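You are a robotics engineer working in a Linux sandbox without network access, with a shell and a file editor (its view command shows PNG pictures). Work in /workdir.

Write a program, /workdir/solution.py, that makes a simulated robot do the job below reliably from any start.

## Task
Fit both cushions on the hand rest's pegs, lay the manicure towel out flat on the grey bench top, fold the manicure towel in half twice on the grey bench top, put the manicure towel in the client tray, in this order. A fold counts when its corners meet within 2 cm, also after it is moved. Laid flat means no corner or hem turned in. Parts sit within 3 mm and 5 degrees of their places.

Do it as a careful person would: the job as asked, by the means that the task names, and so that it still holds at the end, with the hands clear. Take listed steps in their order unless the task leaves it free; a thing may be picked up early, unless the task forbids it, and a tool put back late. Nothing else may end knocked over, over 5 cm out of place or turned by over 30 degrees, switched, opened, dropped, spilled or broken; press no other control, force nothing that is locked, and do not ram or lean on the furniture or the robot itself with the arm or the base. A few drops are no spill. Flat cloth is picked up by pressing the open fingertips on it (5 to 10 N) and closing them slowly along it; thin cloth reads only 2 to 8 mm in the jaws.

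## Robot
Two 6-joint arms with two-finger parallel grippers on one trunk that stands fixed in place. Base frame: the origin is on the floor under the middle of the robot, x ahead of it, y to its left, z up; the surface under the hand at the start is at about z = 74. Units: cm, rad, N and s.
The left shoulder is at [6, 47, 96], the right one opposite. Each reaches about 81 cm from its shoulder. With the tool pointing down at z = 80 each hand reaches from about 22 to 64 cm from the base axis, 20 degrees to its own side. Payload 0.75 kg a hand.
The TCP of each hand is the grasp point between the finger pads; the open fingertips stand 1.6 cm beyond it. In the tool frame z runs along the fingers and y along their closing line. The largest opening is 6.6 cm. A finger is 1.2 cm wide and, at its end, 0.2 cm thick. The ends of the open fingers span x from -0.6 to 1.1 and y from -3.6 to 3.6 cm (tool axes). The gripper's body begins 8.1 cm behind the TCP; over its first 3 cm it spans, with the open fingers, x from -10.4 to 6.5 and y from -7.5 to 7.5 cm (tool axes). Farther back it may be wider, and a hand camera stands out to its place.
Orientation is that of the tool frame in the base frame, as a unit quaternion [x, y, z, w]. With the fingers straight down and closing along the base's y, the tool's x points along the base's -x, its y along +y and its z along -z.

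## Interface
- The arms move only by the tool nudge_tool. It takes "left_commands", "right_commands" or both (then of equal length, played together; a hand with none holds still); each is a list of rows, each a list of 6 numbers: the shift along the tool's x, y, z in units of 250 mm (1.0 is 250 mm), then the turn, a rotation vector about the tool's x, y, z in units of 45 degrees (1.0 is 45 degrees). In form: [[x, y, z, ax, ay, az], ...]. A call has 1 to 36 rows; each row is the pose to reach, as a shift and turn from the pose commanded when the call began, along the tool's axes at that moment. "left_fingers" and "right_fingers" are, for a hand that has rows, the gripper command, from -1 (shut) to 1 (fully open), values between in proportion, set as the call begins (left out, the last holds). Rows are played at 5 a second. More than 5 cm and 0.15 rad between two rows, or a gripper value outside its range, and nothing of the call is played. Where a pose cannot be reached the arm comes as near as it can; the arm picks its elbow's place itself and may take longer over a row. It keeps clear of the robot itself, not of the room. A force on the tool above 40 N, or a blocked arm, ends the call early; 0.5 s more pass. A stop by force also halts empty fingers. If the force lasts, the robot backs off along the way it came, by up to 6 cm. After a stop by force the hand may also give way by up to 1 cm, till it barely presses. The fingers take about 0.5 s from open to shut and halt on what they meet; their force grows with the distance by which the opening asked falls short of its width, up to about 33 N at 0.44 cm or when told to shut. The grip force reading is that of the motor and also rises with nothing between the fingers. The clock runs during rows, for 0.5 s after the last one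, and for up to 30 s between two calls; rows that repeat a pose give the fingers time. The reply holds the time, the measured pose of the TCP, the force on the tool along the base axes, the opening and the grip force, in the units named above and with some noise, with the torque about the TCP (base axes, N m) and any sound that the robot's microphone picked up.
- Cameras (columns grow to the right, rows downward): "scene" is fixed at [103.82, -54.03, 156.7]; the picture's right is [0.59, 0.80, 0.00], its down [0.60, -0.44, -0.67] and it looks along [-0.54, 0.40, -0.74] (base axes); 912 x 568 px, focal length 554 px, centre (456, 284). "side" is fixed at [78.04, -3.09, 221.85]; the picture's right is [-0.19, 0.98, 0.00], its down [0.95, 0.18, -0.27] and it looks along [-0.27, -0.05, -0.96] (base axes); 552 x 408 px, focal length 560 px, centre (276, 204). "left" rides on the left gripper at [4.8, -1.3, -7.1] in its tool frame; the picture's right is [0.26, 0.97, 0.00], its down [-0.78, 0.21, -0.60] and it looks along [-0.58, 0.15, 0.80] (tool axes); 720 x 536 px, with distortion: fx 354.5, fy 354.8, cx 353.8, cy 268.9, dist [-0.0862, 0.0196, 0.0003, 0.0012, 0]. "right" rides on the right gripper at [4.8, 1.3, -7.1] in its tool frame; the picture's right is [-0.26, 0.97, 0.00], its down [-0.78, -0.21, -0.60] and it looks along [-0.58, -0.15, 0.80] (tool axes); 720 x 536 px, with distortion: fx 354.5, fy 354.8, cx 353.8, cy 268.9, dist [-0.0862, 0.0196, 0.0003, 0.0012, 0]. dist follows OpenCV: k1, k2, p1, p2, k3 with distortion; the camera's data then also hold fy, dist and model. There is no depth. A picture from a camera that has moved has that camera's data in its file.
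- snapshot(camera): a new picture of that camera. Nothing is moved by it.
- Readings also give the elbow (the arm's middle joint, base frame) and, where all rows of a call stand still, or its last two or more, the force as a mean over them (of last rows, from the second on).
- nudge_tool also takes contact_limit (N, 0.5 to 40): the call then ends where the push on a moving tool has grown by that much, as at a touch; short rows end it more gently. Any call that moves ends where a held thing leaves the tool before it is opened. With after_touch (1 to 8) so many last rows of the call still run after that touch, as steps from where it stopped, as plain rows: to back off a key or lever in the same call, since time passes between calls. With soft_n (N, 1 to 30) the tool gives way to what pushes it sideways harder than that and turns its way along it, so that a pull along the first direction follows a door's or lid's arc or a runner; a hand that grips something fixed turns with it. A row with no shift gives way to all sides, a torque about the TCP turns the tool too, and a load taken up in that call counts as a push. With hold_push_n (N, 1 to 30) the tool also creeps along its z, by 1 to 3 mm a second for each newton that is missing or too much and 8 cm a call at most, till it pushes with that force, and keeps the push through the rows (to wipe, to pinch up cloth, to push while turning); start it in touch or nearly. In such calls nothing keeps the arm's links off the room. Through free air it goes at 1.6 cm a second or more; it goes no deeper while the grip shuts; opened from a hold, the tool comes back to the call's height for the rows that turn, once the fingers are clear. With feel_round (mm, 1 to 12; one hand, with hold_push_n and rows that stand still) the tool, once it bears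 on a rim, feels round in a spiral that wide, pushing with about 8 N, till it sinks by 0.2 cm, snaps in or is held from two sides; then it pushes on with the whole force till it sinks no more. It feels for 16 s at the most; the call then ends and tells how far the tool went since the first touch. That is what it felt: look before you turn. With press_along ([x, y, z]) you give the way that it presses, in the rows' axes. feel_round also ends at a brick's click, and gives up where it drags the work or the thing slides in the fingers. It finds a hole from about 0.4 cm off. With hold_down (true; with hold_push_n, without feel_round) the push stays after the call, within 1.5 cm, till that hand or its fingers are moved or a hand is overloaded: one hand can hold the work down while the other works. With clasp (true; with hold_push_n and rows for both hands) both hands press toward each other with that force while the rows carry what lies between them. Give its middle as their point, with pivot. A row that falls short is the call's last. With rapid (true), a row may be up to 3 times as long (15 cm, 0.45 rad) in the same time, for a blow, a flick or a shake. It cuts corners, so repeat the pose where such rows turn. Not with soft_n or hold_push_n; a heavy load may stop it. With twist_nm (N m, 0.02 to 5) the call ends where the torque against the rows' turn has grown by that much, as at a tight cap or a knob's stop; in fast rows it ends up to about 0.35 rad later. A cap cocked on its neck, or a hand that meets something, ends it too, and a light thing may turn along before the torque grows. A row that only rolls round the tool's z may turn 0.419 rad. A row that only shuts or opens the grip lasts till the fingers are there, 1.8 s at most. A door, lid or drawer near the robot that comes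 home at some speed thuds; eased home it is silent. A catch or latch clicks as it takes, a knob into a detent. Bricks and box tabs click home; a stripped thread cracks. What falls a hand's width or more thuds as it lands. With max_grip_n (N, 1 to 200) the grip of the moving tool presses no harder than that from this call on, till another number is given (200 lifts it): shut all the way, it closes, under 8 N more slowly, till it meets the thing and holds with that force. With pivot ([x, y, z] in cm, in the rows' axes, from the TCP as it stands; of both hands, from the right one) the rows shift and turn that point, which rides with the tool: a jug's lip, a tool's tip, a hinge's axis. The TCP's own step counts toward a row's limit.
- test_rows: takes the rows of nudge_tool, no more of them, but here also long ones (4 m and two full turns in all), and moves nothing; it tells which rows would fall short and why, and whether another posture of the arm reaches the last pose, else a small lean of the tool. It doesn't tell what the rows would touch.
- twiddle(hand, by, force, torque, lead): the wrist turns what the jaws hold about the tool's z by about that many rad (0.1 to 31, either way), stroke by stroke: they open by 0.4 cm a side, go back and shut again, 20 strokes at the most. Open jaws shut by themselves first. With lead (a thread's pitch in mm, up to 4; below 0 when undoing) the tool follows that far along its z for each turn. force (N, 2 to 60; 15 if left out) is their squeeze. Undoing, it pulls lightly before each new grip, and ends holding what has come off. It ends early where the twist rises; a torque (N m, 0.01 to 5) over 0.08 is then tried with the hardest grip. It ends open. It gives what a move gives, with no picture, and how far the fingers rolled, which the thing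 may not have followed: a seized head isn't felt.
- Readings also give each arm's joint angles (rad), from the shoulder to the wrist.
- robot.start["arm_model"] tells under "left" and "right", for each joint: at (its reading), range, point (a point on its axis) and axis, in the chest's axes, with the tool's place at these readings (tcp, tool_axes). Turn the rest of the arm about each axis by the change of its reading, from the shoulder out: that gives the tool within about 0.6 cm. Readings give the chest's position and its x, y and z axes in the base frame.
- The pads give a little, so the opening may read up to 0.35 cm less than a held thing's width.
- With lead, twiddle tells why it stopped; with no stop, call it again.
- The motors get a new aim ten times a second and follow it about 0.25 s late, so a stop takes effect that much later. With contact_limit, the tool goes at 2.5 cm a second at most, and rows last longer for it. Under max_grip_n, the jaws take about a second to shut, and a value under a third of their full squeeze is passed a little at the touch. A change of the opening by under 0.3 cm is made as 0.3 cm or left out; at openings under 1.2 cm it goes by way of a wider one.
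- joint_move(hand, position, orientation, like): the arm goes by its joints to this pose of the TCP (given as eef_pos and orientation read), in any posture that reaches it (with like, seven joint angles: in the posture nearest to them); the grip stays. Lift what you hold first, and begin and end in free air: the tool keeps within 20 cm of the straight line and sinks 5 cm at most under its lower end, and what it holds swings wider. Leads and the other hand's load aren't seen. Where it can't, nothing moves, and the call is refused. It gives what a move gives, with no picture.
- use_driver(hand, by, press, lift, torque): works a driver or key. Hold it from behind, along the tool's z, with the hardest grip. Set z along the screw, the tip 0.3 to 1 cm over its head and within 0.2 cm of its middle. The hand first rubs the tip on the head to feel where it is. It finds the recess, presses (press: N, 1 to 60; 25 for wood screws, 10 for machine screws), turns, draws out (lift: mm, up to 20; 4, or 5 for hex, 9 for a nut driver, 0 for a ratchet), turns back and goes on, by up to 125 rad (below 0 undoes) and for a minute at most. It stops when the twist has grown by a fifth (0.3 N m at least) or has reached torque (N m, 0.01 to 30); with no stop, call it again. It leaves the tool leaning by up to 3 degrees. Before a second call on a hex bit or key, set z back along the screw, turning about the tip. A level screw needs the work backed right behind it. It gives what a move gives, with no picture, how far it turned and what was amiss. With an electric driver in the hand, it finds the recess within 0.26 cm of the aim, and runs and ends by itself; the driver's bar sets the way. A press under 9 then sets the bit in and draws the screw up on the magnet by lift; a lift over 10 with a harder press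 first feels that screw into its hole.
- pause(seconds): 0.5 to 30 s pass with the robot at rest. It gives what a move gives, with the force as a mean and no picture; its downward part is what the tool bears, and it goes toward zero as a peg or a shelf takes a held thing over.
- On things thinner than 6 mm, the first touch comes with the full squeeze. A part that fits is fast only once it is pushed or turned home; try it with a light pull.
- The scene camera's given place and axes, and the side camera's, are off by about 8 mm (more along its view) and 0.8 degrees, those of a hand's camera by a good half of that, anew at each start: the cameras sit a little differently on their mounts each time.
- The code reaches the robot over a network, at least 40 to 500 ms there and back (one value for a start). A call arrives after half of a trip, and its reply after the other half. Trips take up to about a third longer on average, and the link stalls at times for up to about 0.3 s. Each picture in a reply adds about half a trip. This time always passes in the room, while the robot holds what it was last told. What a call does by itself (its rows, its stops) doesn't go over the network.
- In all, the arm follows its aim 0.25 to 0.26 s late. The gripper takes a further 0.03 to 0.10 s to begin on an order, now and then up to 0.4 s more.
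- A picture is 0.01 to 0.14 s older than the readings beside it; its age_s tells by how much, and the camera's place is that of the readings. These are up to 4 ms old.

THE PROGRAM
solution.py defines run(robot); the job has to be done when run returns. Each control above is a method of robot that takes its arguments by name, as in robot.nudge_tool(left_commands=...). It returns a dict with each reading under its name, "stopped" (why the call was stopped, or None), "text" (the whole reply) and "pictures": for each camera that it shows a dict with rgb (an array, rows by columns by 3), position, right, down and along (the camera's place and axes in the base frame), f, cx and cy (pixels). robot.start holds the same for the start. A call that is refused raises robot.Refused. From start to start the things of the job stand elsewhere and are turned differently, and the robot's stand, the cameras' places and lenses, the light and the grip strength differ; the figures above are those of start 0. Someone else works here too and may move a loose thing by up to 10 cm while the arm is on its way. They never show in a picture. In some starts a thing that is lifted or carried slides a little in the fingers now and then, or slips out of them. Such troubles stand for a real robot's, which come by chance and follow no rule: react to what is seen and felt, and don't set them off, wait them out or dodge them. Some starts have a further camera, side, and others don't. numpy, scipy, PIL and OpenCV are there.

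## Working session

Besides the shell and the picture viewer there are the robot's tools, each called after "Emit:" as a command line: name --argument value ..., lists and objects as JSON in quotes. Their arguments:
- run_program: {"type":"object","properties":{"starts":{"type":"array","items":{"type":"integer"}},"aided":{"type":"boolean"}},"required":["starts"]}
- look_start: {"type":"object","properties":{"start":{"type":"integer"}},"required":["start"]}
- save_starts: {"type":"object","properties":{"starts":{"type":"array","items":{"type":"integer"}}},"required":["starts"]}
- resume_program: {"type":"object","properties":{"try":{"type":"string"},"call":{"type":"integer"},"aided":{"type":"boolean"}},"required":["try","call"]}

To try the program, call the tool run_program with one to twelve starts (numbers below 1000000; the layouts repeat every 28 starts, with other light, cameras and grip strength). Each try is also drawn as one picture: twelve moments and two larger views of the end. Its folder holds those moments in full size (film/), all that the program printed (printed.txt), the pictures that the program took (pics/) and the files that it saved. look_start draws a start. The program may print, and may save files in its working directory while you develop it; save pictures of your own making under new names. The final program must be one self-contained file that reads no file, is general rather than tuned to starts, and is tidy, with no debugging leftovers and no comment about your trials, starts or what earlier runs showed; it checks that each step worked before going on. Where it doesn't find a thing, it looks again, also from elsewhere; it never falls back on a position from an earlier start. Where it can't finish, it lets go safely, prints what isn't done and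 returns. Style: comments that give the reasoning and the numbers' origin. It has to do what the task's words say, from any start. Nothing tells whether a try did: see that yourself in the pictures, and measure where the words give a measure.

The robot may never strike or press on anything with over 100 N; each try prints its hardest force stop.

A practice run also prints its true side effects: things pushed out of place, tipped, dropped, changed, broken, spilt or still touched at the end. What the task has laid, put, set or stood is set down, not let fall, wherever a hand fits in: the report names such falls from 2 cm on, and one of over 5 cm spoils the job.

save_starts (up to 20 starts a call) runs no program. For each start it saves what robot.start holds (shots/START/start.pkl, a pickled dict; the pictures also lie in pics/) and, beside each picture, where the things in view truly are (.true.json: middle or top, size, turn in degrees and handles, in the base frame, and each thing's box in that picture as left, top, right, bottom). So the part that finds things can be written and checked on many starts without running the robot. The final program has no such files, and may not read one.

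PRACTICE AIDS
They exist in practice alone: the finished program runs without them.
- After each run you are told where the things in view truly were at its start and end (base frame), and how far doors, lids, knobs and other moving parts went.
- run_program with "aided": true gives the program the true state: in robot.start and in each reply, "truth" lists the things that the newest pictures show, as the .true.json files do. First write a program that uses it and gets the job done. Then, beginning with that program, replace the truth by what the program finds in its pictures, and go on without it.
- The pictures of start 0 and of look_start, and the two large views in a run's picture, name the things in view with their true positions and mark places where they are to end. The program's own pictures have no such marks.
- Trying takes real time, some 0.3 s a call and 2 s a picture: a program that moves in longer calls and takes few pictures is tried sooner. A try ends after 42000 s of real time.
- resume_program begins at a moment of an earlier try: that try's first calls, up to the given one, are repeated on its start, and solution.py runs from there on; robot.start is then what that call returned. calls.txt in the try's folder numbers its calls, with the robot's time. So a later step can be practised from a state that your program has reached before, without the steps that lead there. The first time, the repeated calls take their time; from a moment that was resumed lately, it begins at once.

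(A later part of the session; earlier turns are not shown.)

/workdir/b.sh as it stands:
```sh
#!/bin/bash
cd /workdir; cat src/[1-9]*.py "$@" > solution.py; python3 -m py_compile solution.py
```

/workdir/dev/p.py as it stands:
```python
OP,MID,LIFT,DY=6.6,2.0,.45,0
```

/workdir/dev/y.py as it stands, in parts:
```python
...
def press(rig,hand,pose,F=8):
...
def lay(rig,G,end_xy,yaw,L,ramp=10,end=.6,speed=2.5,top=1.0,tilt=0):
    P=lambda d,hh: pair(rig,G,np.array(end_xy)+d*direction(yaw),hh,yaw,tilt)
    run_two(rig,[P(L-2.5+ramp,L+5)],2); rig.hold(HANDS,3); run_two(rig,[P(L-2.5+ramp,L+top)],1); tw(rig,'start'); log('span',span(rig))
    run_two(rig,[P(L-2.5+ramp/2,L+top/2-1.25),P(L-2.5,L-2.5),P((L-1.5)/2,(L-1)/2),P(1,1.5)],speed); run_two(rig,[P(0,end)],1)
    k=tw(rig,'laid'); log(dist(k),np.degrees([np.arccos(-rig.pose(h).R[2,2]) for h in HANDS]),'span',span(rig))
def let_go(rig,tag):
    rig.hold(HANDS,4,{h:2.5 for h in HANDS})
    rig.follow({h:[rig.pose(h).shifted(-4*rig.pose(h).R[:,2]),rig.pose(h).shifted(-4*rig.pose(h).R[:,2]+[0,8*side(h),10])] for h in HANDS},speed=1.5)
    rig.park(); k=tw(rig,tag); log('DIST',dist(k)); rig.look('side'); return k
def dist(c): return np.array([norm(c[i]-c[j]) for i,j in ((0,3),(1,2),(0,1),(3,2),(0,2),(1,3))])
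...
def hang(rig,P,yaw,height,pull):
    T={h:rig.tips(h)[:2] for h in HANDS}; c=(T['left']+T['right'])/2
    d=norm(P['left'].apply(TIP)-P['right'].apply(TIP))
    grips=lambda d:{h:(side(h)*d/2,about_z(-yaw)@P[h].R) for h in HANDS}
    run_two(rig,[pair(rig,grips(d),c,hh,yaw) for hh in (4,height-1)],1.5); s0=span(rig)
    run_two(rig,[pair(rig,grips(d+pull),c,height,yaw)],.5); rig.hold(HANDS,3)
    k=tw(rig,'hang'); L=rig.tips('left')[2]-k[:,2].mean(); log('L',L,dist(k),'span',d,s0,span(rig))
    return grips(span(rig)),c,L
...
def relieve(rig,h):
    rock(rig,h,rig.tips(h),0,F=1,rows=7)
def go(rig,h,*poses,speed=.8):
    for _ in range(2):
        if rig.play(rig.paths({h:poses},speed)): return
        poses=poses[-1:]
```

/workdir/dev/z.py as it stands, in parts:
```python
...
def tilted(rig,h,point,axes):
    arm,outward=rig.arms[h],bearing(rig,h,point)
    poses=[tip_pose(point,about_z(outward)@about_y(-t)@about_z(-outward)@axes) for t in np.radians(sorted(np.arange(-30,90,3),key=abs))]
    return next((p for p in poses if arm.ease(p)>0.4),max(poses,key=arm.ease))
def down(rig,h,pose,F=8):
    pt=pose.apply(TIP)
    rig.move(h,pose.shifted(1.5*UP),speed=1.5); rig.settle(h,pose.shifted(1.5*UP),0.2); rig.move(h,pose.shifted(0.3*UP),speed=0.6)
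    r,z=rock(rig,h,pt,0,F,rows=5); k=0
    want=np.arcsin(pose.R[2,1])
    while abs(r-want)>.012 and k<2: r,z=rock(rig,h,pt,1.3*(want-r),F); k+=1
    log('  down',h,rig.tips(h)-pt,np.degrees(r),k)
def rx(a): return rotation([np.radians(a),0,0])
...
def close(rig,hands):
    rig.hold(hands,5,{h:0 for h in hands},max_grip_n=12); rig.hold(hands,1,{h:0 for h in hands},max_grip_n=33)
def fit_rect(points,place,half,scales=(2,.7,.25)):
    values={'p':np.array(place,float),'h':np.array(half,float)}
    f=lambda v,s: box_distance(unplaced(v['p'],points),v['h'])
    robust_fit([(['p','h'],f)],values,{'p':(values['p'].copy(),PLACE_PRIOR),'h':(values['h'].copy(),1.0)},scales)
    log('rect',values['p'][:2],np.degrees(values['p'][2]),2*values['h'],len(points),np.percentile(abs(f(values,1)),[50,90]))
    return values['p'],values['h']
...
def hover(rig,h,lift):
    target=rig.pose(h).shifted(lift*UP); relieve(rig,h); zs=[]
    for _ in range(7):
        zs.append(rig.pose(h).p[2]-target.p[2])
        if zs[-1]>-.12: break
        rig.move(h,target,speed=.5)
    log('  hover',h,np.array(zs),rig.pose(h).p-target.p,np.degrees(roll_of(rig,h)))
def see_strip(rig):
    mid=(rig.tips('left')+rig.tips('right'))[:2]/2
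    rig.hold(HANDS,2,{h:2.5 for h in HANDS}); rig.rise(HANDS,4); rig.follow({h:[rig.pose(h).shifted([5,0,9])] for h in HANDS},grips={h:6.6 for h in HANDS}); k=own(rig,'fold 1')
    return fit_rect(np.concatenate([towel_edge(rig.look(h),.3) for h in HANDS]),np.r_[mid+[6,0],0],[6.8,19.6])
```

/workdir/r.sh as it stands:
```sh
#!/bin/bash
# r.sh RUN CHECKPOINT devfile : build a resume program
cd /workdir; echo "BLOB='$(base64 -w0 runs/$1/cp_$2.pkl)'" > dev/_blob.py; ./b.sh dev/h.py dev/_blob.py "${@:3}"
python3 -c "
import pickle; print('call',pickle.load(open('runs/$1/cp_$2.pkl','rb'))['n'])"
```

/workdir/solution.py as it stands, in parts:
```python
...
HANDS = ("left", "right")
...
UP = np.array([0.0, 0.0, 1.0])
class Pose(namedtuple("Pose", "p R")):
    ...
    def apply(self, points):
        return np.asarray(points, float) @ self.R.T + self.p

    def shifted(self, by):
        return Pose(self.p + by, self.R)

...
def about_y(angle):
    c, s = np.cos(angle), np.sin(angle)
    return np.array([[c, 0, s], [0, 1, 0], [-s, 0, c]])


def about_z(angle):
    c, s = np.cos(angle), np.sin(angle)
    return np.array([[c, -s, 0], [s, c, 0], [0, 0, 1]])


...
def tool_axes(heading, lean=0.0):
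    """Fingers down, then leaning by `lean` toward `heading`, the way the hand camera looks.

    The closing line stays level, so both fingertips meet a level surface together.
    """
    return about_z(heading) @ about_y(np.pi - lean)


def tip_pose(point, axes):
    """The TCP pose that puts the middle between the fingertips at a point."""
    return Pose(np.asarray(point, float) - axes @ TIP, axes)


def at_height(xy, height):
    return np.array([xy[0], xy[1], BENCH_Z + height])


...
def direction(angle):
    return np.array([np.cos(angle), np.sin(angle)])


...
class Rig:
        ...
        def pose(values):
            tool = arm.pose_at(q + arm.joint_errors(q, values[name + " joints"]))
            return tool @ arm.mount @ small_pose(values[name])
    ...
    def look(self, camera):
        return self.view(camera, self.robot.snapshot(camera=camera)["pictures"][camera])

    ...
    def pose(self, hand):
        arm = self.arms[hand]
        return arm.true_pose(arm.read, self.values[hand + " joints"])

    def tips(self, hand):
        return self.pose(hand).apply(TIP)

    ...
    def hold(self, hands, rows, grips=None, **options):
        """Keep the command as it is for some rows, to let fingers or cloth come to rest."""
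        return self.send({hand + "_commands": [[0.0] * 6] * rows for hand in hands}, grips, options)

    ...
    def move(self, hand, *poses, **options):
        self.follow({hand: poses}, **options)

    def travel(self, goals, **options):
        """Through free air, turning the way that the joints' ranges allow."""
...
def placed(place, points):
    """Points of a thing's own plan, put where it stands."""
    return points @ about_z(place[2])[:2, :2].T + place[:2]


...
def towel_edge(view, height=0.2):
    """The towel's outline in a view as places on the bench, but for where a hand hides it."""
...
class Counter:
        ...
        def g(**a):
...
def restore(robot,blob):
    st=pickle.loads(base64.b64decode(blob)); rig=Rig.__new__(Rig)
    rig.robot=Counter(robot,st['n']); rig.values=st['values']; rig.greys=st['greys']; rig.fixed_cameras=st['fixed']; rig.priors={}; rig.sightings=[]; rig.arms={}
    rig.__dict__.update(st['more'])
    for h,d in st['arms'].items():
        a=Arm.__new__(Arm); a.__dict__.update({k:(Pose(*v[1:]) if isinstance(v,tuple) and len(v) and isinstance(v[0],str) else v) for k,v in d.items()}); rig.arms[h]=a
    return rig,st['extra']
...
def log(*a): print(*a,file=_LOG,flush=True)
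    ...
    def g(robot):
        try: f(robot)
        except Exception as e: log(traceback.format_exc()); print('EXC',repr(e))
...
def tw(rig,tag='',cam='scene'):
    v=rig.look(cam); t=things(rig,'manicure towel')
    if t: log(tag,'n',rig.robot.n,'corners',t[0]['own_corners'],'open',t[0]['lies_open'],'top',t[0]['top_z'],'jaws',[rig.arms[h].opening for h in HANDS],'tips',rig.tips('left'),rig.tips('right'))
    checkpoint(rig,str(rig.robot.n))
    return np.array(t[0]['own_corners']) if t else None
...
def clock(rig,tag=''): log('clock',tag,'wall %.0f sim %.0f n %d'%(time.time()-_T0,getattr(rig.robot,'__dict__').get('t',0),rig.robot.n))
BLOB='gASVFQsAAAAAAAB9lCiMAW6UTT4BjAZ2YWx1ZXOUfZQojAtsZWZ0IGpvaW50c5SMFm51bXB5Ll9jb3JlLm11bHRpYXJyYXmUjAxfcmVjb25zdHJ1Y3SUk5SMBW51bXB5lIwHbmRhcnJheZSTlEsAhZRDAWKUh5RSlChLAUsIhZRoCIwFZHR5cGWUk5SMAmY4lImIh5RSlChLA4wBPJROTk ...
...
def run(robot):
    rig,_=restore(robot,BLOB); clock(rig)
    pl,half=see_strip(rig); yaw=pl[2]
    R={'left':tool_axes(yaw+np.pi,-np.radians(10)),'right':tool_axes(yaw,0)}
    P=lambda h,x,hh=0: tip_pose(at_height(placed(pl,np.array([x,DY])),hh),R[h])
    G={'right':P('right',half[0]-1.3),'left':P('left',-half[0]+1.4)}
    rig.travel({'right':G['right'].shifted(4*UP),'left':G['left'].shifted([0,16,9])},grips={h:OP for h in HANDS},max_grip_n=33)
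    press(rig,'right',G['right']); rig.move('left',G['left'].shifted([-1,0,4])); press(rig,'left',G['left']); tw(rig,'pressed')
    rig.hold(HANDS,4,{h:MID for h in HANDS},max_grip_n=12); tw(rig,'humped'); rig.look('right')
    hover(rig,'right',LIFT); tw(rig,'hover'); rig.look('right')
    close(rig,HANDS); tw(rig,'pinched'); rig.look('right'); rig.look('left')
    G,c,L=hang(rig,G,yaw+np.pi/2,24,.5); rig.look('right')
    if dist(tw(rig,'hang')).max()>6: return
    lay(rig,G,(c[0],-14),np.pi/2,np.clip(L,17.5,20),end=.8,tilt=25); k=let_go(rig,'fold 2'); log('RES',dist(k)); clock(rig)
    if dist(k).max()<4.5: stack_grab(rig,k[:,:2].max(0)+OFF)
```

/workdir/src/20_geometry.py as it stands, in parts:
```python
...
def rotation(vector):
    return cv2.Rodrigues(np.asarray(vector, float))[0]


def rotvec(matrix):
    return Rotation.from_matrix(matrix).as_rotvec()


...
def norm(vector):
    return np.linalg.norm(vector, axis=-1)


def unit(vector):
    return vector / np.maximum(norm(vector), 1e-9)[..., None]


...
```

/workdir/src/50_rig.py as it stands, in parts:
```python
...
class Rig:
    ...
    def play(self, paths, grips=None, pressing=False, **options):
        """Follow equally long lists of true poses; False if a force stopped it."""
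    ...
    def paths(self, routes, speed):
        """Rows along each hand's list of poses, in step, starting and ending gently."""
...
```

View /workdir/v/a.png

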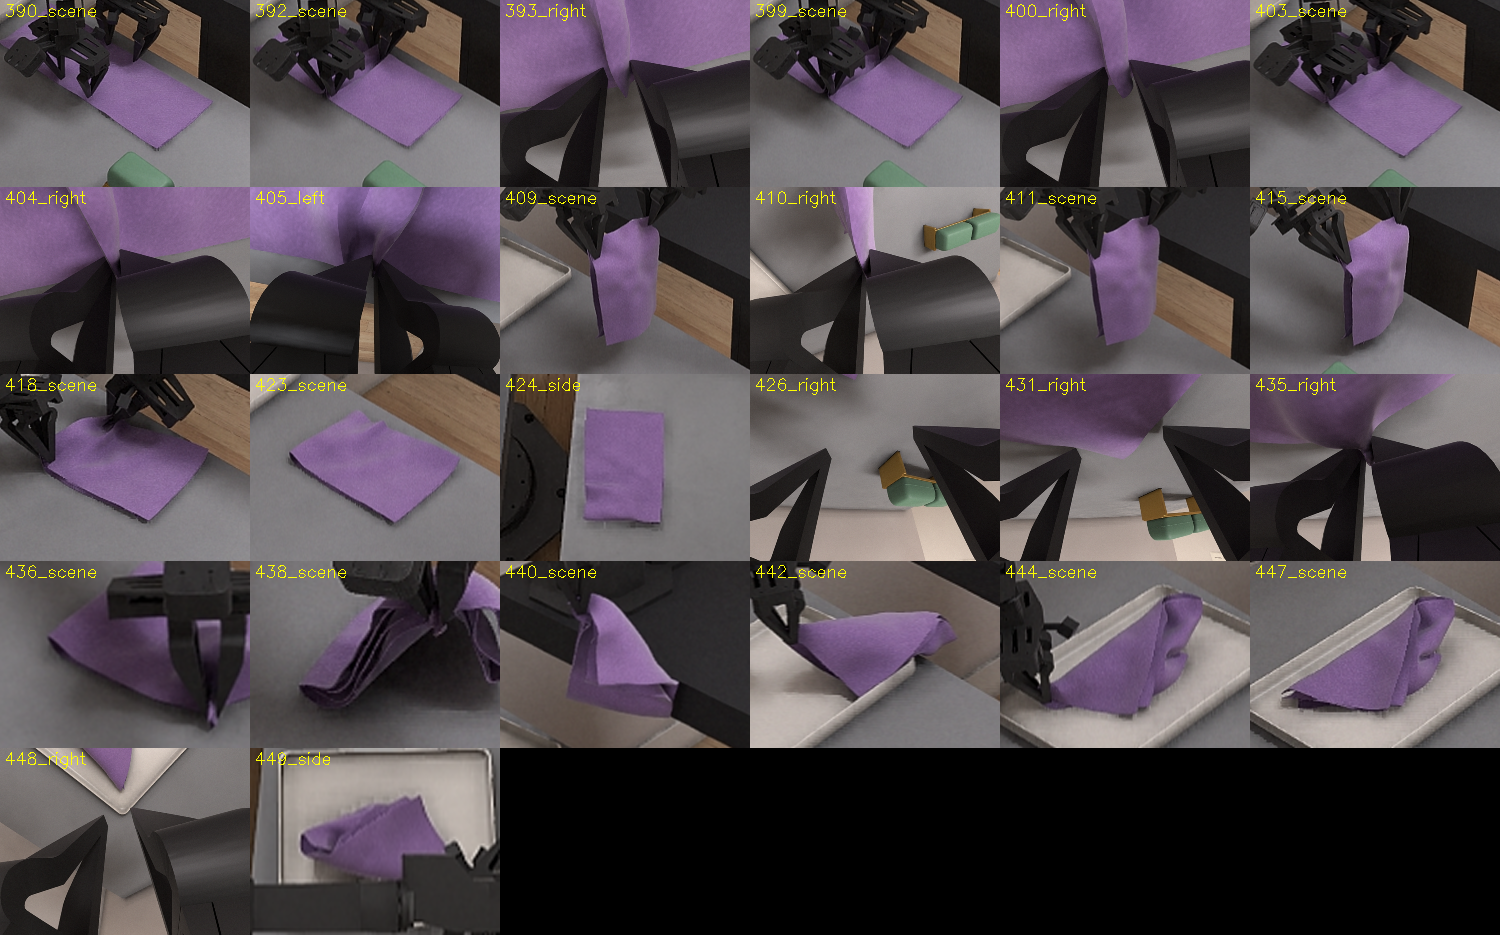

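```bash
cd /workdir && cat >> dev/z.py <<'E'
def staged(rig,pl,half,DY=0):
    yaw=pl[2]
    R={'left':tool_axes(yaw+np.pi,-np.radians(10)),'right':tool_axes(yaw,0)}
    P=lambda h,x,hh=0: tip_pose(at_height(placed(pl,np.array([x,DY])),hh),R[h])
    G={'right':P('right',half[0]-1.3),'left':P('left',-half[0]+1.4)}
    rig.travel({'right':G['right'].shifted(4*UP),'left':G['left'].shifted([0,16,9])},grips={h:6.6 for h in HANDS},max_grip_n=33)
    press(rig,'right',G['right']); rig.move('left',G['left'].shifted([-1,0,4])); press(rig,'left',G['left'])
    rig.hold(HANDS,4,{h:2 for h in HANDS},max_grip_n=12); tw(rig,'humped')
    hover(rig,'right',.45)
    close(rig,HANDS); tw(rig,'pinched')
    return hang(rig,G,yaw+np.pi/2,24,.5)
def edge_carry(rig,guess,tray,op=4.5,out=1.0,bias=4.5):
    h='right'
    rig.travel({h:tilted(rig,h,at_height(guess+[8,-4],12),tool_axes(0,0))},grips={h:6.6},max_grip_n=33)
    pl,half=fit_rect(towel_edge(rig.look(h),.5),np.r_[guess,0],[7,10]); yaw=pl[2]
    R=about_z(yaw)@rx(bias)@tool_axes(0,0); g=tip_pose(at_height(placed(pl,np.array([0,-half[1]-out+op/2])),0),R); log('fingers',g.apply([.35,-2,1.6]),g.apply([.35,2,1.6]))
    rig.travel({h:g.shifted(4*UP)},grips={h:op}); down(rig,h,g); rig.look(h)
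    rig.hold([h],4,{h:1.6},max_grip_n=12); rig.look(h); tw(rig,'J'); close(rig,[h]); relieve(rig,h); rig.look(h); k=tw(rig,'edge'); log(dist(k))
    p0=rig.tips(h)[:2]; a=tray[2]; u=direction(a); end=placed(tray,np.array([-8.5,0.]))
    def go_(pts,speed=2):
        rig.move(h,*[tilted(rig,h,at_height(p,hh),about_z(b+np.pi/2)@about_y(-np.radians(t))@tool_axes(-np.pi/2,0)) for p,hh,b,t in pts],speed=speed); k=tw(rig,'carry'); log(dist(k)); return k
    go_([(p0+[0,-1],4,yaw,0),(p0+[0,2],11,yaw,0)],1.5); rig.look('side')
    go_([(p0+[0,8],19,yaw,0),(p0+[0,9],24,yaw,0)],1.5); rig.look(h)
    b=a-np.pi/2
    k=go_([((p0+end+27*u)/2,24,b/2,0),(end+27*u,24,b,10)]); L=np.clip(rig.tips(h)[2]-k[:,2].mean(),16,20); log('L',L)
    go_([(end+27*u,L+1.5,b,20),(end+17*u,L-3,b,25)])
    go_([(end+8*u,7,b,30),(end+u,2.5,b,35),(end,1.7,b,35)]); rig.look('side')
    rig.hold([h],3,{h:2.0}); p=rig.pose(h); rig.move(h,p.shifted(-3*p.R[:,2]),p.shifted(-3*p.R[:,2]+[-4,0,18]),speed=1.5)
    k=tw(rig,'tray'); log('RES',dist(k)); rig.look(h); rig.look('side'); clock(rig)
E
cat > dev/t23.py <<'E'
@guarded
def run(robot):
    rig,_=restore(robot,BLOB); clock(rig)
    pl,half=see_strip(rig)
    G,c,L=staged(rig,pl,half,DY)
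    if dist(tw(rig,'hang')).max()>6: return
    lay(rig,G,(c[0],-15),np.pi/2,np.clip(L,16.5,19),ramp=12,top=.3,end=1.0,tilt=38); k=let_go(rig,'fold 2'); log('RES',dist(k)); clock(rig)
    edge_carry(rig,np.array([c[0],-7.]),np.array([45.9,-38.25,np.radians(6)]))
E
echo "DY=.3" > dev/p.py; echo "042_start5 318 dev/y.py dev/z.py dev/p.py dev/t23.py" > dev/cur; ./r.sh $(cat dev/cur); sed -i 's/max()>6: return/max()>60: return/' solution.py; python3 dev/mock.py 061_start5 2600 | cut -c1-220; ./r.sh $(cat dev/cur)
```

```text
call 318
mock time 133
n 0.5 top 75.3 jaws [0.3, 0.3] tips [37.12 13.31 91.83] [52.01 11.2  93.62]
span 15.145923964718442
laid n 367 corners [[43.3, 32.3, 74.4], [44.5, -6.3, 74.1], [45.2, -6.5, 74.8], [43.7, 32.2, 74.6]] open 0.5 top 75.3 jaws [0.3, 0.3] tips [ 37.15 -15.    74.98] [ 56.57 -14.11  76.76]
[ 0.46  1.01 38.62 38.73 38.85 38.51] [54.57 39.7 ] span 19.52103365467047
fold 2 n 371 corners [[43.3, 32.3, 74.4], [44.5, -6.3, 74.1], [45.2, -6.5, 74.8], [43.7, 32.2, 74.6]] open 0.5 top 75.3 jaws [6.6, 6.6] tips [29.85 36.03 97.96] [ 29.76 -35.97  97.81]
DIST [ 0.46  1.01 38.62 38.73 38.85 38.51]
RES [ 0.46  1.01 38.62 38.73 38.85 38.51]
clock  wall 1 sim 86 n 372
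rect [44.86 -5.48] -58.23057952399068 [13.85 20.  ] 134 [0.31 1.16]
fingers [ 35.73 -11.13  73.84] [39.12 -9.03 74.16]
  down right [-0.05 -0.    1.65] 4.091210098390707 1
J n 389 corners [[43.3, 32.3, 74.4], [44.5, -6.3, 74.1], [45.2, -6.5, 74.8], [43.7, 32.2, 74.6]] open 0.5 top 75.3 jaws [6.6, 1.5999999999999999] tips [29.85 36.03 97.96] [ 37.37 -10.09  75.65]
edge n 394 corners [[43.3, 32.3, 74.4], [44.5, -6.3, 74.1], [45.2, -6.5, 74.8], [43.7, 32.2, 74.6]] open 0.5 top 75.3 jaws [6.6, 0.3] tips [29.85 36.03 97.96] [ 37.37 -10.09  75.65]
[ 0.46  1.01 38.62 38.73 38.85 38.51]
carry n 396 corners [[43.3, 32.3, 74.4], [44.5, -6.3, 74.1], [45.2, -6.5, 74.8], [43.7, 32.2, 74.6]] open 0.5 top 75.3 jaws [6.6, 0.3] tips [29.85 36.03 97.96] [37.23 -7.78 85.21]
[ 0.46  1.01 38.62 38.73 38.85 38.51]
carry n 399 corners [[43.3, 32.3, 74.4], [44.5, -6.3, 74.1], [45.2, -6.5, 74.8], [43.7, 32.2, 74.6]] open 0.5 top 75.3 jaws [6.6, 0.3] tips [29.85 36.03 97.96] [37.31 -1.12 98.  ]
[ 0.46  1.01 38.62 38.73 38.85 38.51]
carry n 402 corners [[43.3, 32.3, 74.4], [44.5, -6.3, 74.1], [45.2, -6.5, 74.8], [43.7, 32.2, 74.6]] open 0.5 top 75.3 jaws [6.6, 0.3] tips [29.85 36.03 97.96] [ 64.62 -36.59  96.5 ]
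[ 0.46  1.01 38.62 38.73 38.85 38.51]
L 20.0
carry n 404 corners [[43.3, 32.3, 74.4], [44.5, -6.3, 74.1], [45.2, -6.5, 74.8], [43.7, 32.2, 74.6]] open 0.5 top 75.3 jaws [6.6, 0.3] tips [29.85 36.03 97.96] [ 54.2  -37.13  92.38]
[ 0.46  1.01 38.62 38.73 38.85 38.51]
carry n 406 corners [[43.3, 32.3, 74.4], [44.5, -6.3, 74.1], [45.2, -6.5, 74.8], [43.7, 32.2, 74.6]] open 0.5 top 75.3 jaws [6.6, 0.3] tips [29.85 36.03 97.96] [ 36.76 -39.29  74.72]
[ 0.46  1.01 38.62 38.73 38.85 38.51]
tray n 410 corners [[43.3, 32.3, 74.4], [44.5, -6.3, 74.1], [45.2, -6.5, 74.8], [43.7, 32.2, 74.6]] open 0.5 top 75.3 jaws [6.6, 2.0] tips [29.85 36.03 97.96] [ 32.38 -39.09  96.72]
RES [ 0.46  1.01 38.62 38.73 38.85 38.51]
clock  wall 1 sim 133 n 412

call 318
```

Emit:
resume_program --try "042_start5" --call 318 --aided true

```text
start 5: the program ran to its end; ended at 530 s after 44 calls; force stops 0; side effects: tw towel is still touched; picture: runs/067_start5/film.png
truly, at the start (base frame, cm): cushion middle [39.5, 39.2, 75.8], turned 127.0 degrees; cushion middle [43.4, 11.7, 75.8], turned -27.0 degrees; manicure towel middle [51.1, -9.8, 76.1], its own corners [[51.1, 1.2, 74.1], [40.4, -8.0, 74.5], [57.4, -20.4, 74.1], [57.5, -4.6, 75.6]], 27% lying open; grey bench top top [58.0, -10.0, 74.0], turned -90.0 degrees; tray top [44.2, -34.8, 74.4], turned -88.0 degrees; hand rest middle [54.0, 24.5, 77.1], turned -90.0 degrees; client tray middle [44.2, -34.8, 75.1], turned -88.0 degrees
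truly, at the end (base frame, cm): cushion middle [54.2, 28.9, 80.8], turned -90.0 degrees; cushion middle [54.2, 20.0, 80.8], turned -90.0 degrees; manicure towel middle [36.6, -4.7, 89.0], its own corners [[39.0, -2.6, 78.4], [39.2, -6.5, 77.5], [43.8, -6.6, 79.4], [43.8, -3.6, 81.5]], 9% lying open; grey bench top top [58.0, -10.0, 74.0], turned -90.0 degrees; tray top [45.2, -38.5, 74.4], turned -84.0 degrees; hand rest middle [54.2, 24.5, 77.1], turned -90.0 degrees; client tray middle [45.2, -38.5, 75.1], turned -84.0 degrees
   [350] STOP stopped in row 4 (right hand): the held thing left the tool; the commanded pose is now the measured one
```

```bash
cd /workdir; R=$(ls runs|tail -1); cut -c1-200 runs/$R/log.txt | tail -n +3; ./crop.sh $R 6 7
```

```text
rect [38.32 -4.77] -0.46115387775669897 [13.94 39.88] 2019 [0.22 0.68]
  press right [-0.   -0.06  0.55] [0.23 0.2  0.47] [0.2  0.14 0.6 ] [ 0.   -0.16  0.62] [ 0.01 -0.02  0.49] first 0.6 level 0.5 roll 0.4 2 [11.7 12.4 14.1]
  press left [ 0.15 -0.07  0.96] [ 0.07 -0.19  0.6 ] [ 0.06 -0.17  0.63] [-0.08  0.12  0.65] [-0.1   0.14  0.57] first 1.2 level 0.5 roll 0.2 4 [-2.1  6.4 10.3]
humped n 349 corners [[44.2, 12.9, 74.4], [43.9, -21.8, 74.1], [44.4, -21.9, 74.9], [44.7, 12.8, 74.6]] open 0.47 top 76.3 jaws [1.87, 2.05] tips [32.68 -4.25 74.56] [43.97 -4.57 74.49]
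  hover right [-0.42 -0.4  -0.33 -0.22 -0.03] [-0.03  0.01 -0.03] 0.42824910136839306
pinched n 357 corners [[43.4, 12.7, 74.4], [43.5, -22.2, 74.1], [43.9, -22.4, 74.9], [43.8, 12.6, 74.6]] open 0.45 top 76.5 jaws [0.29, 1.06] tips [32.74 -4.26 74.6 ] [44.11 -4.34 75.33]
hang n 361 corners [[39.1, -2.5, 78.4], [39.2, -6.5, 77.5], [43.7, -6.5, 79.4], [43.7, -3.6, 81.5]] open 0.09 top 99.5 jaws [0.29, 1.03] tips [32.63 -4.31 97.98] [44.28 -4.29 98.12]
L 18.781391423472044 [5.66 4.88 4.1  3.58 6.18 6.68] span 11.243939737798057 11.038381800243656 11.646255856844773
hang n 362 corners [[39.0, -2.6, 78.4], [39.2, -6.5, 77.5], [43.7, -6.6, 79.4], [43.8, -3.6, 81.5]] open 0.09 top 99.5 jaws [0.29, 1.03] tips [32.63 -4.31 97.98] [44.28 -4.29 98.12]
```

View /workdir/v/a.png

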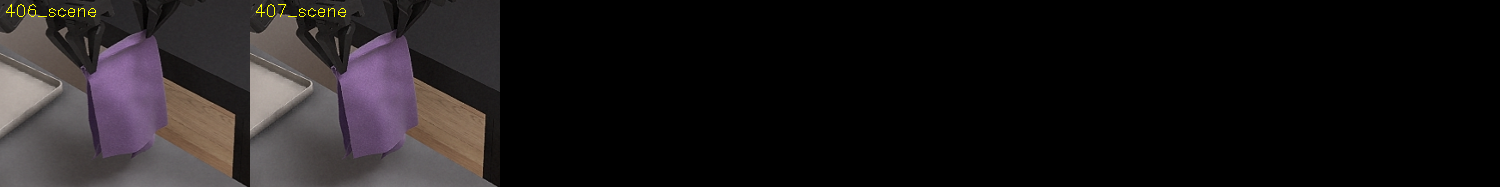

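```bash
cd /workdir && cat >> dev/z.py <<'E'
def unjam(rig,h):
    base=rig.pose(h); pt=rig.tips(h); pt[2]=max(pt[2],74+1.0); axis=unit(np.cross(base.R[:,1],UP))
    for r in (18,-18,32,-32):
        if rig.arms[h].opening<.7: break
        rig.hold([h],2,{h:1.9}); go(rig,h,tip_pose(pt,rotation(axis*np.radians(r))@base.R),speed=1); close(rig,[h]); log('  unjam',r,rig.arms[h].opening); rig.look(h)
    if norm(rotvec(base.R.T@rig.pose(h).R))>.1: go(rig,h,tip_pose(pt,base.R))
def staged(rig,pl,half,DY=0,op=4.0,up=1.6):
    yaw=pl[2]
    R={'left':tool_axes(yaw+np.pi,-np.radians(10)),'right':tool_axes(yaw,0)}
    P=lambda h,x,hh=0: tip_pose(at_height(placed(pl,np.array([x,DY])),hh),R[h])
    G={'right':P('right',half[0]-1.4),'left':P('left',-half[0]+1.4)}
    rig.travel({'right':G['right'].shifted(4*UP),'left':G['left'].shifted([0,16,9])},grips={h:op for h in HANDS},max_grip_n=33)
    press(rig,'right',G['right']); rig.move('left',G['left'].shifted([-1,0,4])); press(rig,'left',G['left'])
    floor={h:rig.pose(h) for h in HANDS}
    close(rig,HANDS); tw(rig,'seed'); rig.look('right')
    for h in HANDS: relieve(rig,h)
    for _ in range(4):
        rig.play(rig.paths({h:[floor[h].shifted(up*UP)] for h in HANDS},.6)); z=[rig.pose(h).p[2]-floor[h].p[2] for h in HANDS]; log('  up',np.array(z))
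        if min(z)>up-.35: break
    tw(rig,'tent'); rig.look('right')
    rig.hold(['right'],3,{'right':3.6}); rig.look('right')
    low=floor['right'].shifted(.5*UP)
    for _ in range(4):
        go(rig,'right',low,speed=.5); e=rig.pose('right').p-low.p; log('  low',e)
        if e[2]<.15: break
    rig.look('right'); close(rig,['right']); tw(rig,'regrip'); rig.look('right'); unjam(rig,'right')
    return hang(rig,G,yaw+np.pi/2,24,.5)
E
./r.sh $(cat dev/cur); python3 dev/mock.py 061_start5 900 | cut -c1-220
```

```text
call 318
mock time 67
1.61 -7.5  74.41]
  up [3.3  2.84]
tent n 356 corners [[43.3, 32.3, 74.4], [44.5, -6.3, 74.1], [45.2, -6.5, 74.8], [43.7, 32.2, 74.6]] open 0.5 top 75.3 jaws [0.3, 0.3] tips [40.1  -4.58 76.  ] [51.99 -7.18 77.24]
  low [-0.52 -0.38 -1.08]
regrip n 364 corners [[43.3, 32.3, 74.4], [44.5, -6.3, 74.1], [45.2, -6.5, 74.8], [43.7, 32.2, 74.6]] open 0.5 top 75.3 jaws [0.3, 0.3] tips [40.1  -4.58 76.  ] [51.06 -7.91 73.84]
hang n 369 corners [[43.3, 32.3, 74.4], [44.5, -6.3, 74.1], [45.2, -6.5, 74.8], [43.7, 32.2, 74.6]] open 0.5 top 75.3 jaws [0.3, 0.3] tips [37.83 -5.99 96.02] [54.71 -5.11 97.96]
L 21.545727188629456 [ 0.46  1.01 38.62 38.73 38.85 38.51] span 14.658852648335092 16.661822480915262 17.013083360143085
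hang n 370 corners [[43.3, 32.3, 74.4], [44.5, -6.3, 74.1], [45.2, -6.5, 74.8], [43.7, 32.2, 74.6]] open 0.5 top 75.3 jaws [0.3, 0.3] tips [37.83 -5.99 96.02] [54.71 -5.11 97.96]
```

Emit:
resume_program --try "042_start5" --call 318 --aided true

```text
start 5: the program ran to its end; ended at 537 s after 50 calls; force stops 0; side effects: tw towel is still touched; picture: runs/068_start5/film.png
truly, at the start (base frame, cm): cushion middle [39.5, 39.2, 75.8], turned 127.0 degrees; cushion middle [43.4, 11.7, 75.8], turned -27.0 degrees; manicure towel middle [51.1, -9.8, 76.1], its own corners [[51.1, 1.2, 74.1], [40.4, -8.0, 74.5], [57.4, -20.4, 74.1], [57.5, -4.6, 75.6]], 27% lying open; grey bench top top [58.0, -10.0, 74.0], turned -90.0 degrees; tray top [44.2, -34.8, 74.4], turned -88.0 degrees; hand rest middle [54.0, 24.5, 77.1], turned -90.0 degrees; client tray middle [44.2, -34.8, 75.1], turned -88.0 degrees
truly, at the end (base frame, cm): cushion middle [54.2, 28.9, 80.8], turned -90.0 degrees; cushion middle [54.2, 20.0, 80.8], turned -90.0 degrees; manicure towel middle [36.2, -4.3, 88.3], its own corners [[37.1, -2.6, 76.6], [36.4, -5.3, 76.3], [44.8, -5.6, 80.2], [43.2, -4.5, 80.4]], 8% lying open; grey bench top top [58.0, -10.0, 74.0], turned -90.0 degrees; tray top [45.2, -38.5, 74.4], turned -84.0 degrees; hand rest middle [54.2, 24.5, 77.1], turned -90.0 degrees; client tray middle [45.2, -38.5, 75.1], turned -84.0 degrees
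```

```bash
cd /workdir; R=$(ls runs|tail -1); cut -c1-200 runs/$R/log.txt | tail -n +3; ./crop.sh $R 6 5
```

```text
rect [38.31 -4.73] -0.4528420375356536 [13.94 39.89] 2022 [0.22 0.68]
  press right [ 0.11 -0.01  0.54] [0.26 0.17 0.48] [0.17 0.01 0.53] [ 0.03 -0.13  0.53] [0.05 0.02 0.47] first 0.6 level 0.4 roll 0.5 2 [14.4 14.6 13.7]
  press left [ 0.12 -0.2   0.94] [ 0.1  -0.27  0.57] [ 0.08 -0.2   0.63] [-0.06  0.21  0.63] [ 0.01 -0.06  0.55] first 1.2 level 0.5 roll 0.7 3 [  6.3 -15.6  12.6]
seed n 347 corners [[43.9, 13.7, 74.4], [43.0, -22.8, 74.1], [44.0, -22.3, 74.7], [44.3, 13.5, 74.5]] open 0.49 top 75.8 jaws [0.33, 0.22] tips [32.78 -4.27 74.56] [43.79 -4.54 74.49]
  up [0.31 0.42]
  up [1.53 1.37]
tent n 353 corners [[43.7, 13.8, 74.4], [42.3, -22.9, 74.1], [43.6, -22.2, 74.7], [44.2, 13.6, 74.5]] open 0.47 top 77.3 jaws [0.33, 0.22] tips [32.74 -4.45 76.08] [43.75 -4.48 75.86]
  low [0.31 0.33 1.11]
  low [-0.18 -0.14 -0.21]
regrip n 362 corners [[43.7, 13.7, 74.4], [42.2, -22.9, 74.1], [43.7, -22.2, 74.7], [44.1, 13.3, 74.4]] open 0.46 top 77.6 jaws [0.33, 0.18] tips [32.71 -4.56 76.36] [43.75 -4.65 74.68]
hang n 367 corners [[37.0, -2.4, 76.6], [36.4, -5.2, 76.3], [44.8, -5.5, 80.2], [43.3, -4.3, 80.3]] open 0.08 top 99.3 jaws [0.33, 0.18] tips [32.53 -4.6  98.02] [44.03 -4.54 98.66]
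L 19.671004875522257 [7.55 9.27 2.88 1.92 9.13 8.03] span 11.135935041813978 10.982901093190534 11.517932013847638
hang n 368 corners [[37.0, -2.5, 76.6], [36.4, -5.2, 76.3], [44.8, -5.6, 80.2], [43.2, -4.4, 80.3]] open 0.08 top 99.3 jaws [0.33, 0.18] tips [32.53 -4.6  98.02] [44.03 -4.54 98.66]
```

View /workdir/v/a.png

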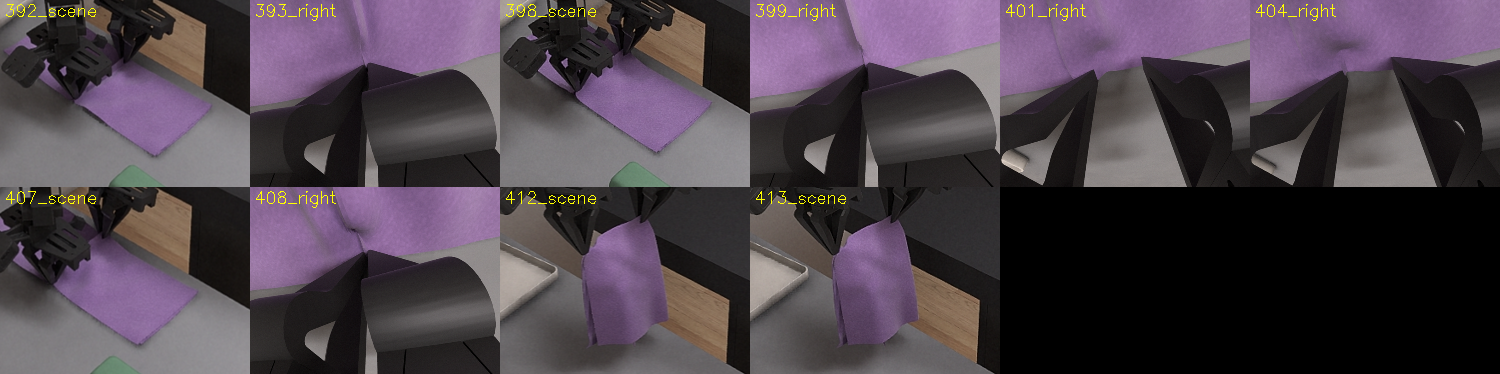

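```bash
cd /workdir && cat >> dev/z.py <<'E'
def staged(rig,pl,half,DY=0,roll=35):
    yaw=pl[2]
    R={'left':tool_axes(yaw+np.pi,-np.radians(10)),'right':tool_axes(yaw,0)}
    P=lambda h,x,y,hh=0: tip_pose(at_height(placed(pl,np.array([x,y])),hh),R[h])
    G={'right':P('right',half[0]-1.4,DY),'left':P('left',-half[0]+1.4,0)}
    rig.travel({'right':G['right'].shifted(4*UP),'left':G['left'].shifted([0,16,9])},grips={h:6.6 for h in HANDS},max_grip_n=33)
    press(rig,'right',G['right']); rig.move('left',G['left'].shifted([-1,0,4])); press(rig,'left',G['left'])
    rig.hold(HANDS,4,{h:2.0 for h in HANDS},max_grip_n=12); tw(rig,'humped'); rig.look('right'); rig.look('left')
    close(rig,['left']); h='right'; p0=rig.pose(h); t0=rig.tips(h); relieve(rig,h); rig.look(h)
    g=tip_pose(t0+[0,-.3,.8],rotation(np.r_[direction(yaw),0]*np.radians(roll))@p0.R)
    go(rig,h,p0.shifted(.8*UP),g,speed=.5); log('  rolled',rig.pose(h).p-g.p)
    go(rig,h,g,speed=.5); log('  rolled',rig.pose(h).p-g.p); rig.look(h)
    close(rig,[h]); tw(rig,'pinched'); rig.look(h)
    return hang(rig,G,yaw+np.pi/2,24,.5)
E
sed -i '/max()>6: return/d' dev/t23.py; ./r.sh $(cat dev/cur); python3 dev/mock.py 061_start5 200 | cut -c1-220
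```

```text
call 318
mock time 138
 74.1], [45.2, -6.5, 74.8], [43.7, 32.2, 74.6]] open 0.5 top 75.3 jaws [6.6, 2.0] tips [29.91 35.99 97.96] [ 32.38 -39.09  96.72]
RES [ 0.46  1.01 38.62 38.73 38.85 38.51]
clock  wall 1 sim 138 n 419
```

Emit:
resume_program --try "042_start5" --call 318 --aided true

```text
start 5: the program ran to its end; ended at 601 s after 94 calls; force stops 0; side effects: none; picture: runs/069_start5/film.png
truly, at the start (base frame, cm): cushion middle [39.5, 39.2, 75.8], turned 127.0 degrees; cushion middle [43.4, 11.7, 75.8], turned -27.0 degrees; manicure towel middle [51.1, -9.8, 76.1], its own corners [[51.1, 1.2, 74.1], [40.4, -8.0, 74.5], [57.4, -20.4, 74.1], [57.5, -4.6, 75.6]], 27% lying open; grey bench top top [58.0, -10.0, 74.0], turned -90.0 degrees; tray top [44.2, -34.8, 74.4], turned -88.0 degrees; hand rest middle [54.0, 24.5, 77.1], turned -90.0 degrees; client tray middle [44.2, -34.8, 75.1], turned -88.0 degrees
truly, at the end (base frame, cm): cushion middle [54.2, 28.9, 80.8], turned -90.0 degrees; cushion middle [54.2, 20.0, 80.8], turned -90.0 degrees; manicure towel middle [49.0, -36.7, 76.0], its own corners [[62.1, -38.2, 74.1], [53.2, -28.2, 74.5], [56.7, -39.0, 74.5], [55.3, -42.5, 74.5]], 27% lying open; grey bench top top [58.0, -10.0, 74.0], turned -90.0 degrees; tray top [45.2, -38.5, 74.4], turned -84.0 degrees; client tray middle [45.2, -38.5, 75.1], turned -84.0 degrees; hand rest middle [54.2, 24.5, 77.1], turned -90.0 degrees
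   [351] STOP stopped in row 5 (right hand): the held thing left the tool; the commanded pose is now the measured one
   [387] STOP stopped in row 4 (right hand): the held thing left the tool; the commanded pose is now the measured one
```

```bash
cd /workdir; R=$(ls runs|tail -1); cut -c1-200 runs/$R/log.txt | tail -n +3; ./crop.sh $R 6 5
```

```text
rect [38.3  -4.72] -0.4361545231550847 [13.94 39.9 ] 2023 [0.21 0.67]
  press right [0.21 0.3  1.37] [-0.1  -0.1   0.53] [-0.09 -0.11  0.53] [ 0.01 -0.08  0.59] [0.1  0.07 0.5 ] first 1.5 level 0.4 roll 0.2 2 [12.4 15.2 13. ]
  press left [ 0.09 -0.27  0.56] [ 0.05 -0.24  0.62] [ 0.02 -0.16  0.62] [-0.03  0.21  0.66] [ 0.06 -0.02  0.52] first 1.5 level 0.5 roll 0.3 2 [  5.5 -15.   12.6]
humped n 346 corners [[44.2, 12.9, 74.4], [44.1, -21.8, 74.1], [44.7, -22.0, 74.8], [44.7, 12.8, 74.6]] open 0.45 top 76.5 jaws [1.87, 2.09] tips [32.81 -4.53 74.53] [43.94 -4.43 74.46]
  rolled [-0.04  0.17 -0.06]
  rolled [-0.05  0.01 -0.05]
pinched n 358 corners [[43.0, 12.9, 74.4], [42.9, -21.7, 74.1], [43.5, -21.9, 74.8], [43.7, 12.3, 74.3]] open 0.44 top 76.7 jaws [0.24, 0.84] tips [32.85 -4.56 74.57] [43.97 -4.85 75.23]
hang n 363 corners [[42.1, -4.3, 79.0], [39.8, -4.8, 79.1], [42.5, -6.7, 80.5], [45.7, -4.1, 81.9]] open 0.07 top 100.0 jaws [0.24, 0.84] tips [32.6  -4.77 98.54] [44.22 -4.7  98.1 ]
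L 18.410352546876396 [4.63 3.59 2.36 4.35 2.86 6.57] span 11.14140885960786 11.15387757008402 11.624037838592217
start n 367 corners [[41.7, 14.2, 74.1], [39.6, 13.6, 74.1], [42.0, 11.5, 74.6], [46.1, 14.5, 77.2]] open 0.08 top 94.4 jaws [0.24, 0.77] tips [32.63 12.98 93.15] [44.32 13.   92.8 ]
span 11.692229686244001
laid n 370 corners [[38.2, 4.5, 74.4], [35.6, 3.5, 74.1], [39.1, 2.0, 74.1], [43.4, 2.1, 74.1]] open 0.28 top 76.7 jaws [0.24, 0.81] tips [ 32.82 -15.03  75.15] [ 44.14 -14.78  75.07]
[5.73 3.81 2.8  4.3  2.67 7.92] [37.41 39.32] span 11.317319154626142
fold 2 n 375 corners [[39.1, 5.3, 74.5], [36.5, 4.5, 74.1], [39.8, 2.7, 74.1], [44.1, 2.5, 74.1]] open 0.3 top 77.4 jaws [6.56, 6.6] tips [29.76 36.1  98.08] [ 29.93 -35.87  98.33]
DIST [5.74 3.76 2.75 4.3  2.72 7.86]
RES [5.74 3.76 2.75 4.3  2.72 7.86]
clock  wall 535 sim 558 n 376
rect [37.53 -7.15] 1.5894358776988085 [13.93 20.01] 430 [0.04 0.1 ]
fingers [ 37.82 -17.9   73.84] [ 37.71 -13.91  74.16]
  down right [0.16 0.11 0.46] 4.865872374709007 1
J n 389 corners [[39.9, 3.8, 74.5], [37.2, 3.0, 74.1], [40.5, 1.1, 74.1], [44.8, 0.9, 74.1]] open 0.3 top 77.5 jaws [6.56, 1.65] tips [29.89 36.15 98.36] [ 37.92 -15.9   74.52]
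edge n 394 corners [[39.9, 3.7, 74.5], [37.3, 3.0, 74.1], [40.6, 1.1, 74.1], [44.9, 0.8, 74.1]] open 0.3 top 77.7 jaws [6.56, 0.95] tips [29.88 36.13 98.36] [ 38.12 -15.77  74.56]
[5.79 3.81 2.72 4.31 2.72 7.91]
carry n 396 corners [[40.1, 1.8, 74.5], [37.5, 1.5, 74.1], [40.7, -0.6, 74.1], [45.0, -2.5, 74.1]] open 0.23 top 85.0 jaws [6.56, 0.92] tips [29.86 36.13 98.35] [ 37.68 -14.37  83.65]
[6.53 3.83 2.65 4.7  2.51 8.5 ]
carry n 399 corners [[38.7, -0.8, 74.2], [31.1, -11.4, 74.1], [40.2, -6.7, 79.1], [42.4, -5.0, 81.2]] open 0.12 top 99.9 jaws [6.56, 0.92] tips [29.85 36.13 98.34] [38.08 -6.86 98.47]
[ 8.96 11.4  13.04  3.48  7.81 14.8 ]
carry n 402 corners [[67.4, -34.0, 74.1], [55.0, -27.7, 74.5], [64.4, -38.5, 78.1], [66.0, -39.9, 80.3]] open 0.14 top 98.9 jaws [6.56, 0.24] tips [29.84 36.12 98.33] [ 64.15 -36.02  97.44]
[ 8.67 14.76 13.91  3.06  6.73 17.42]
L 20.0
carry n 404 corners [[67.0, -33.8, 74.1], [55.1, -27.6, 74.5], [61.4, -39.6, 74.1], [60.6, -42.0, 75.5]] open 0.16 top 92.4 jaws [6.56, 0.24] tips [29.84 36.12 98.33] [ 54.57 -37.43  90.91]
[10.5  13.56 13.42  2.89  8.06 15.45]
carry n 406 corners [[62.5, -38.0, 75.1], [53.2, -28.2, 74.5], [56.6, -38.9, 74.5], [55.2, -42.4, 74.5]] open 0.27 top 78.9 jaws [6.56, 0.26] tips [29.83 36.14 98.34] [ 38.04 -39.14  76.03]
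[ 8.54 11.23 13.52  3.77  6.   14.34]
tray n 410 corners [[62.1, -38.2, 74.1], [53.2, -28.2, 74.5], [56.7, -39.0, 74.5], [55.3, -42.5, 74.5]] open 0.27 top 78.8 jaws [6.56, 1.98] tips [29.83 36.14 98.33] [ 33.07 -39.05  96.71]
RES [ 8.06 11.35 13.39  3.77  5.47 14.45]
clock  wall 728 sim 601 n 412
```

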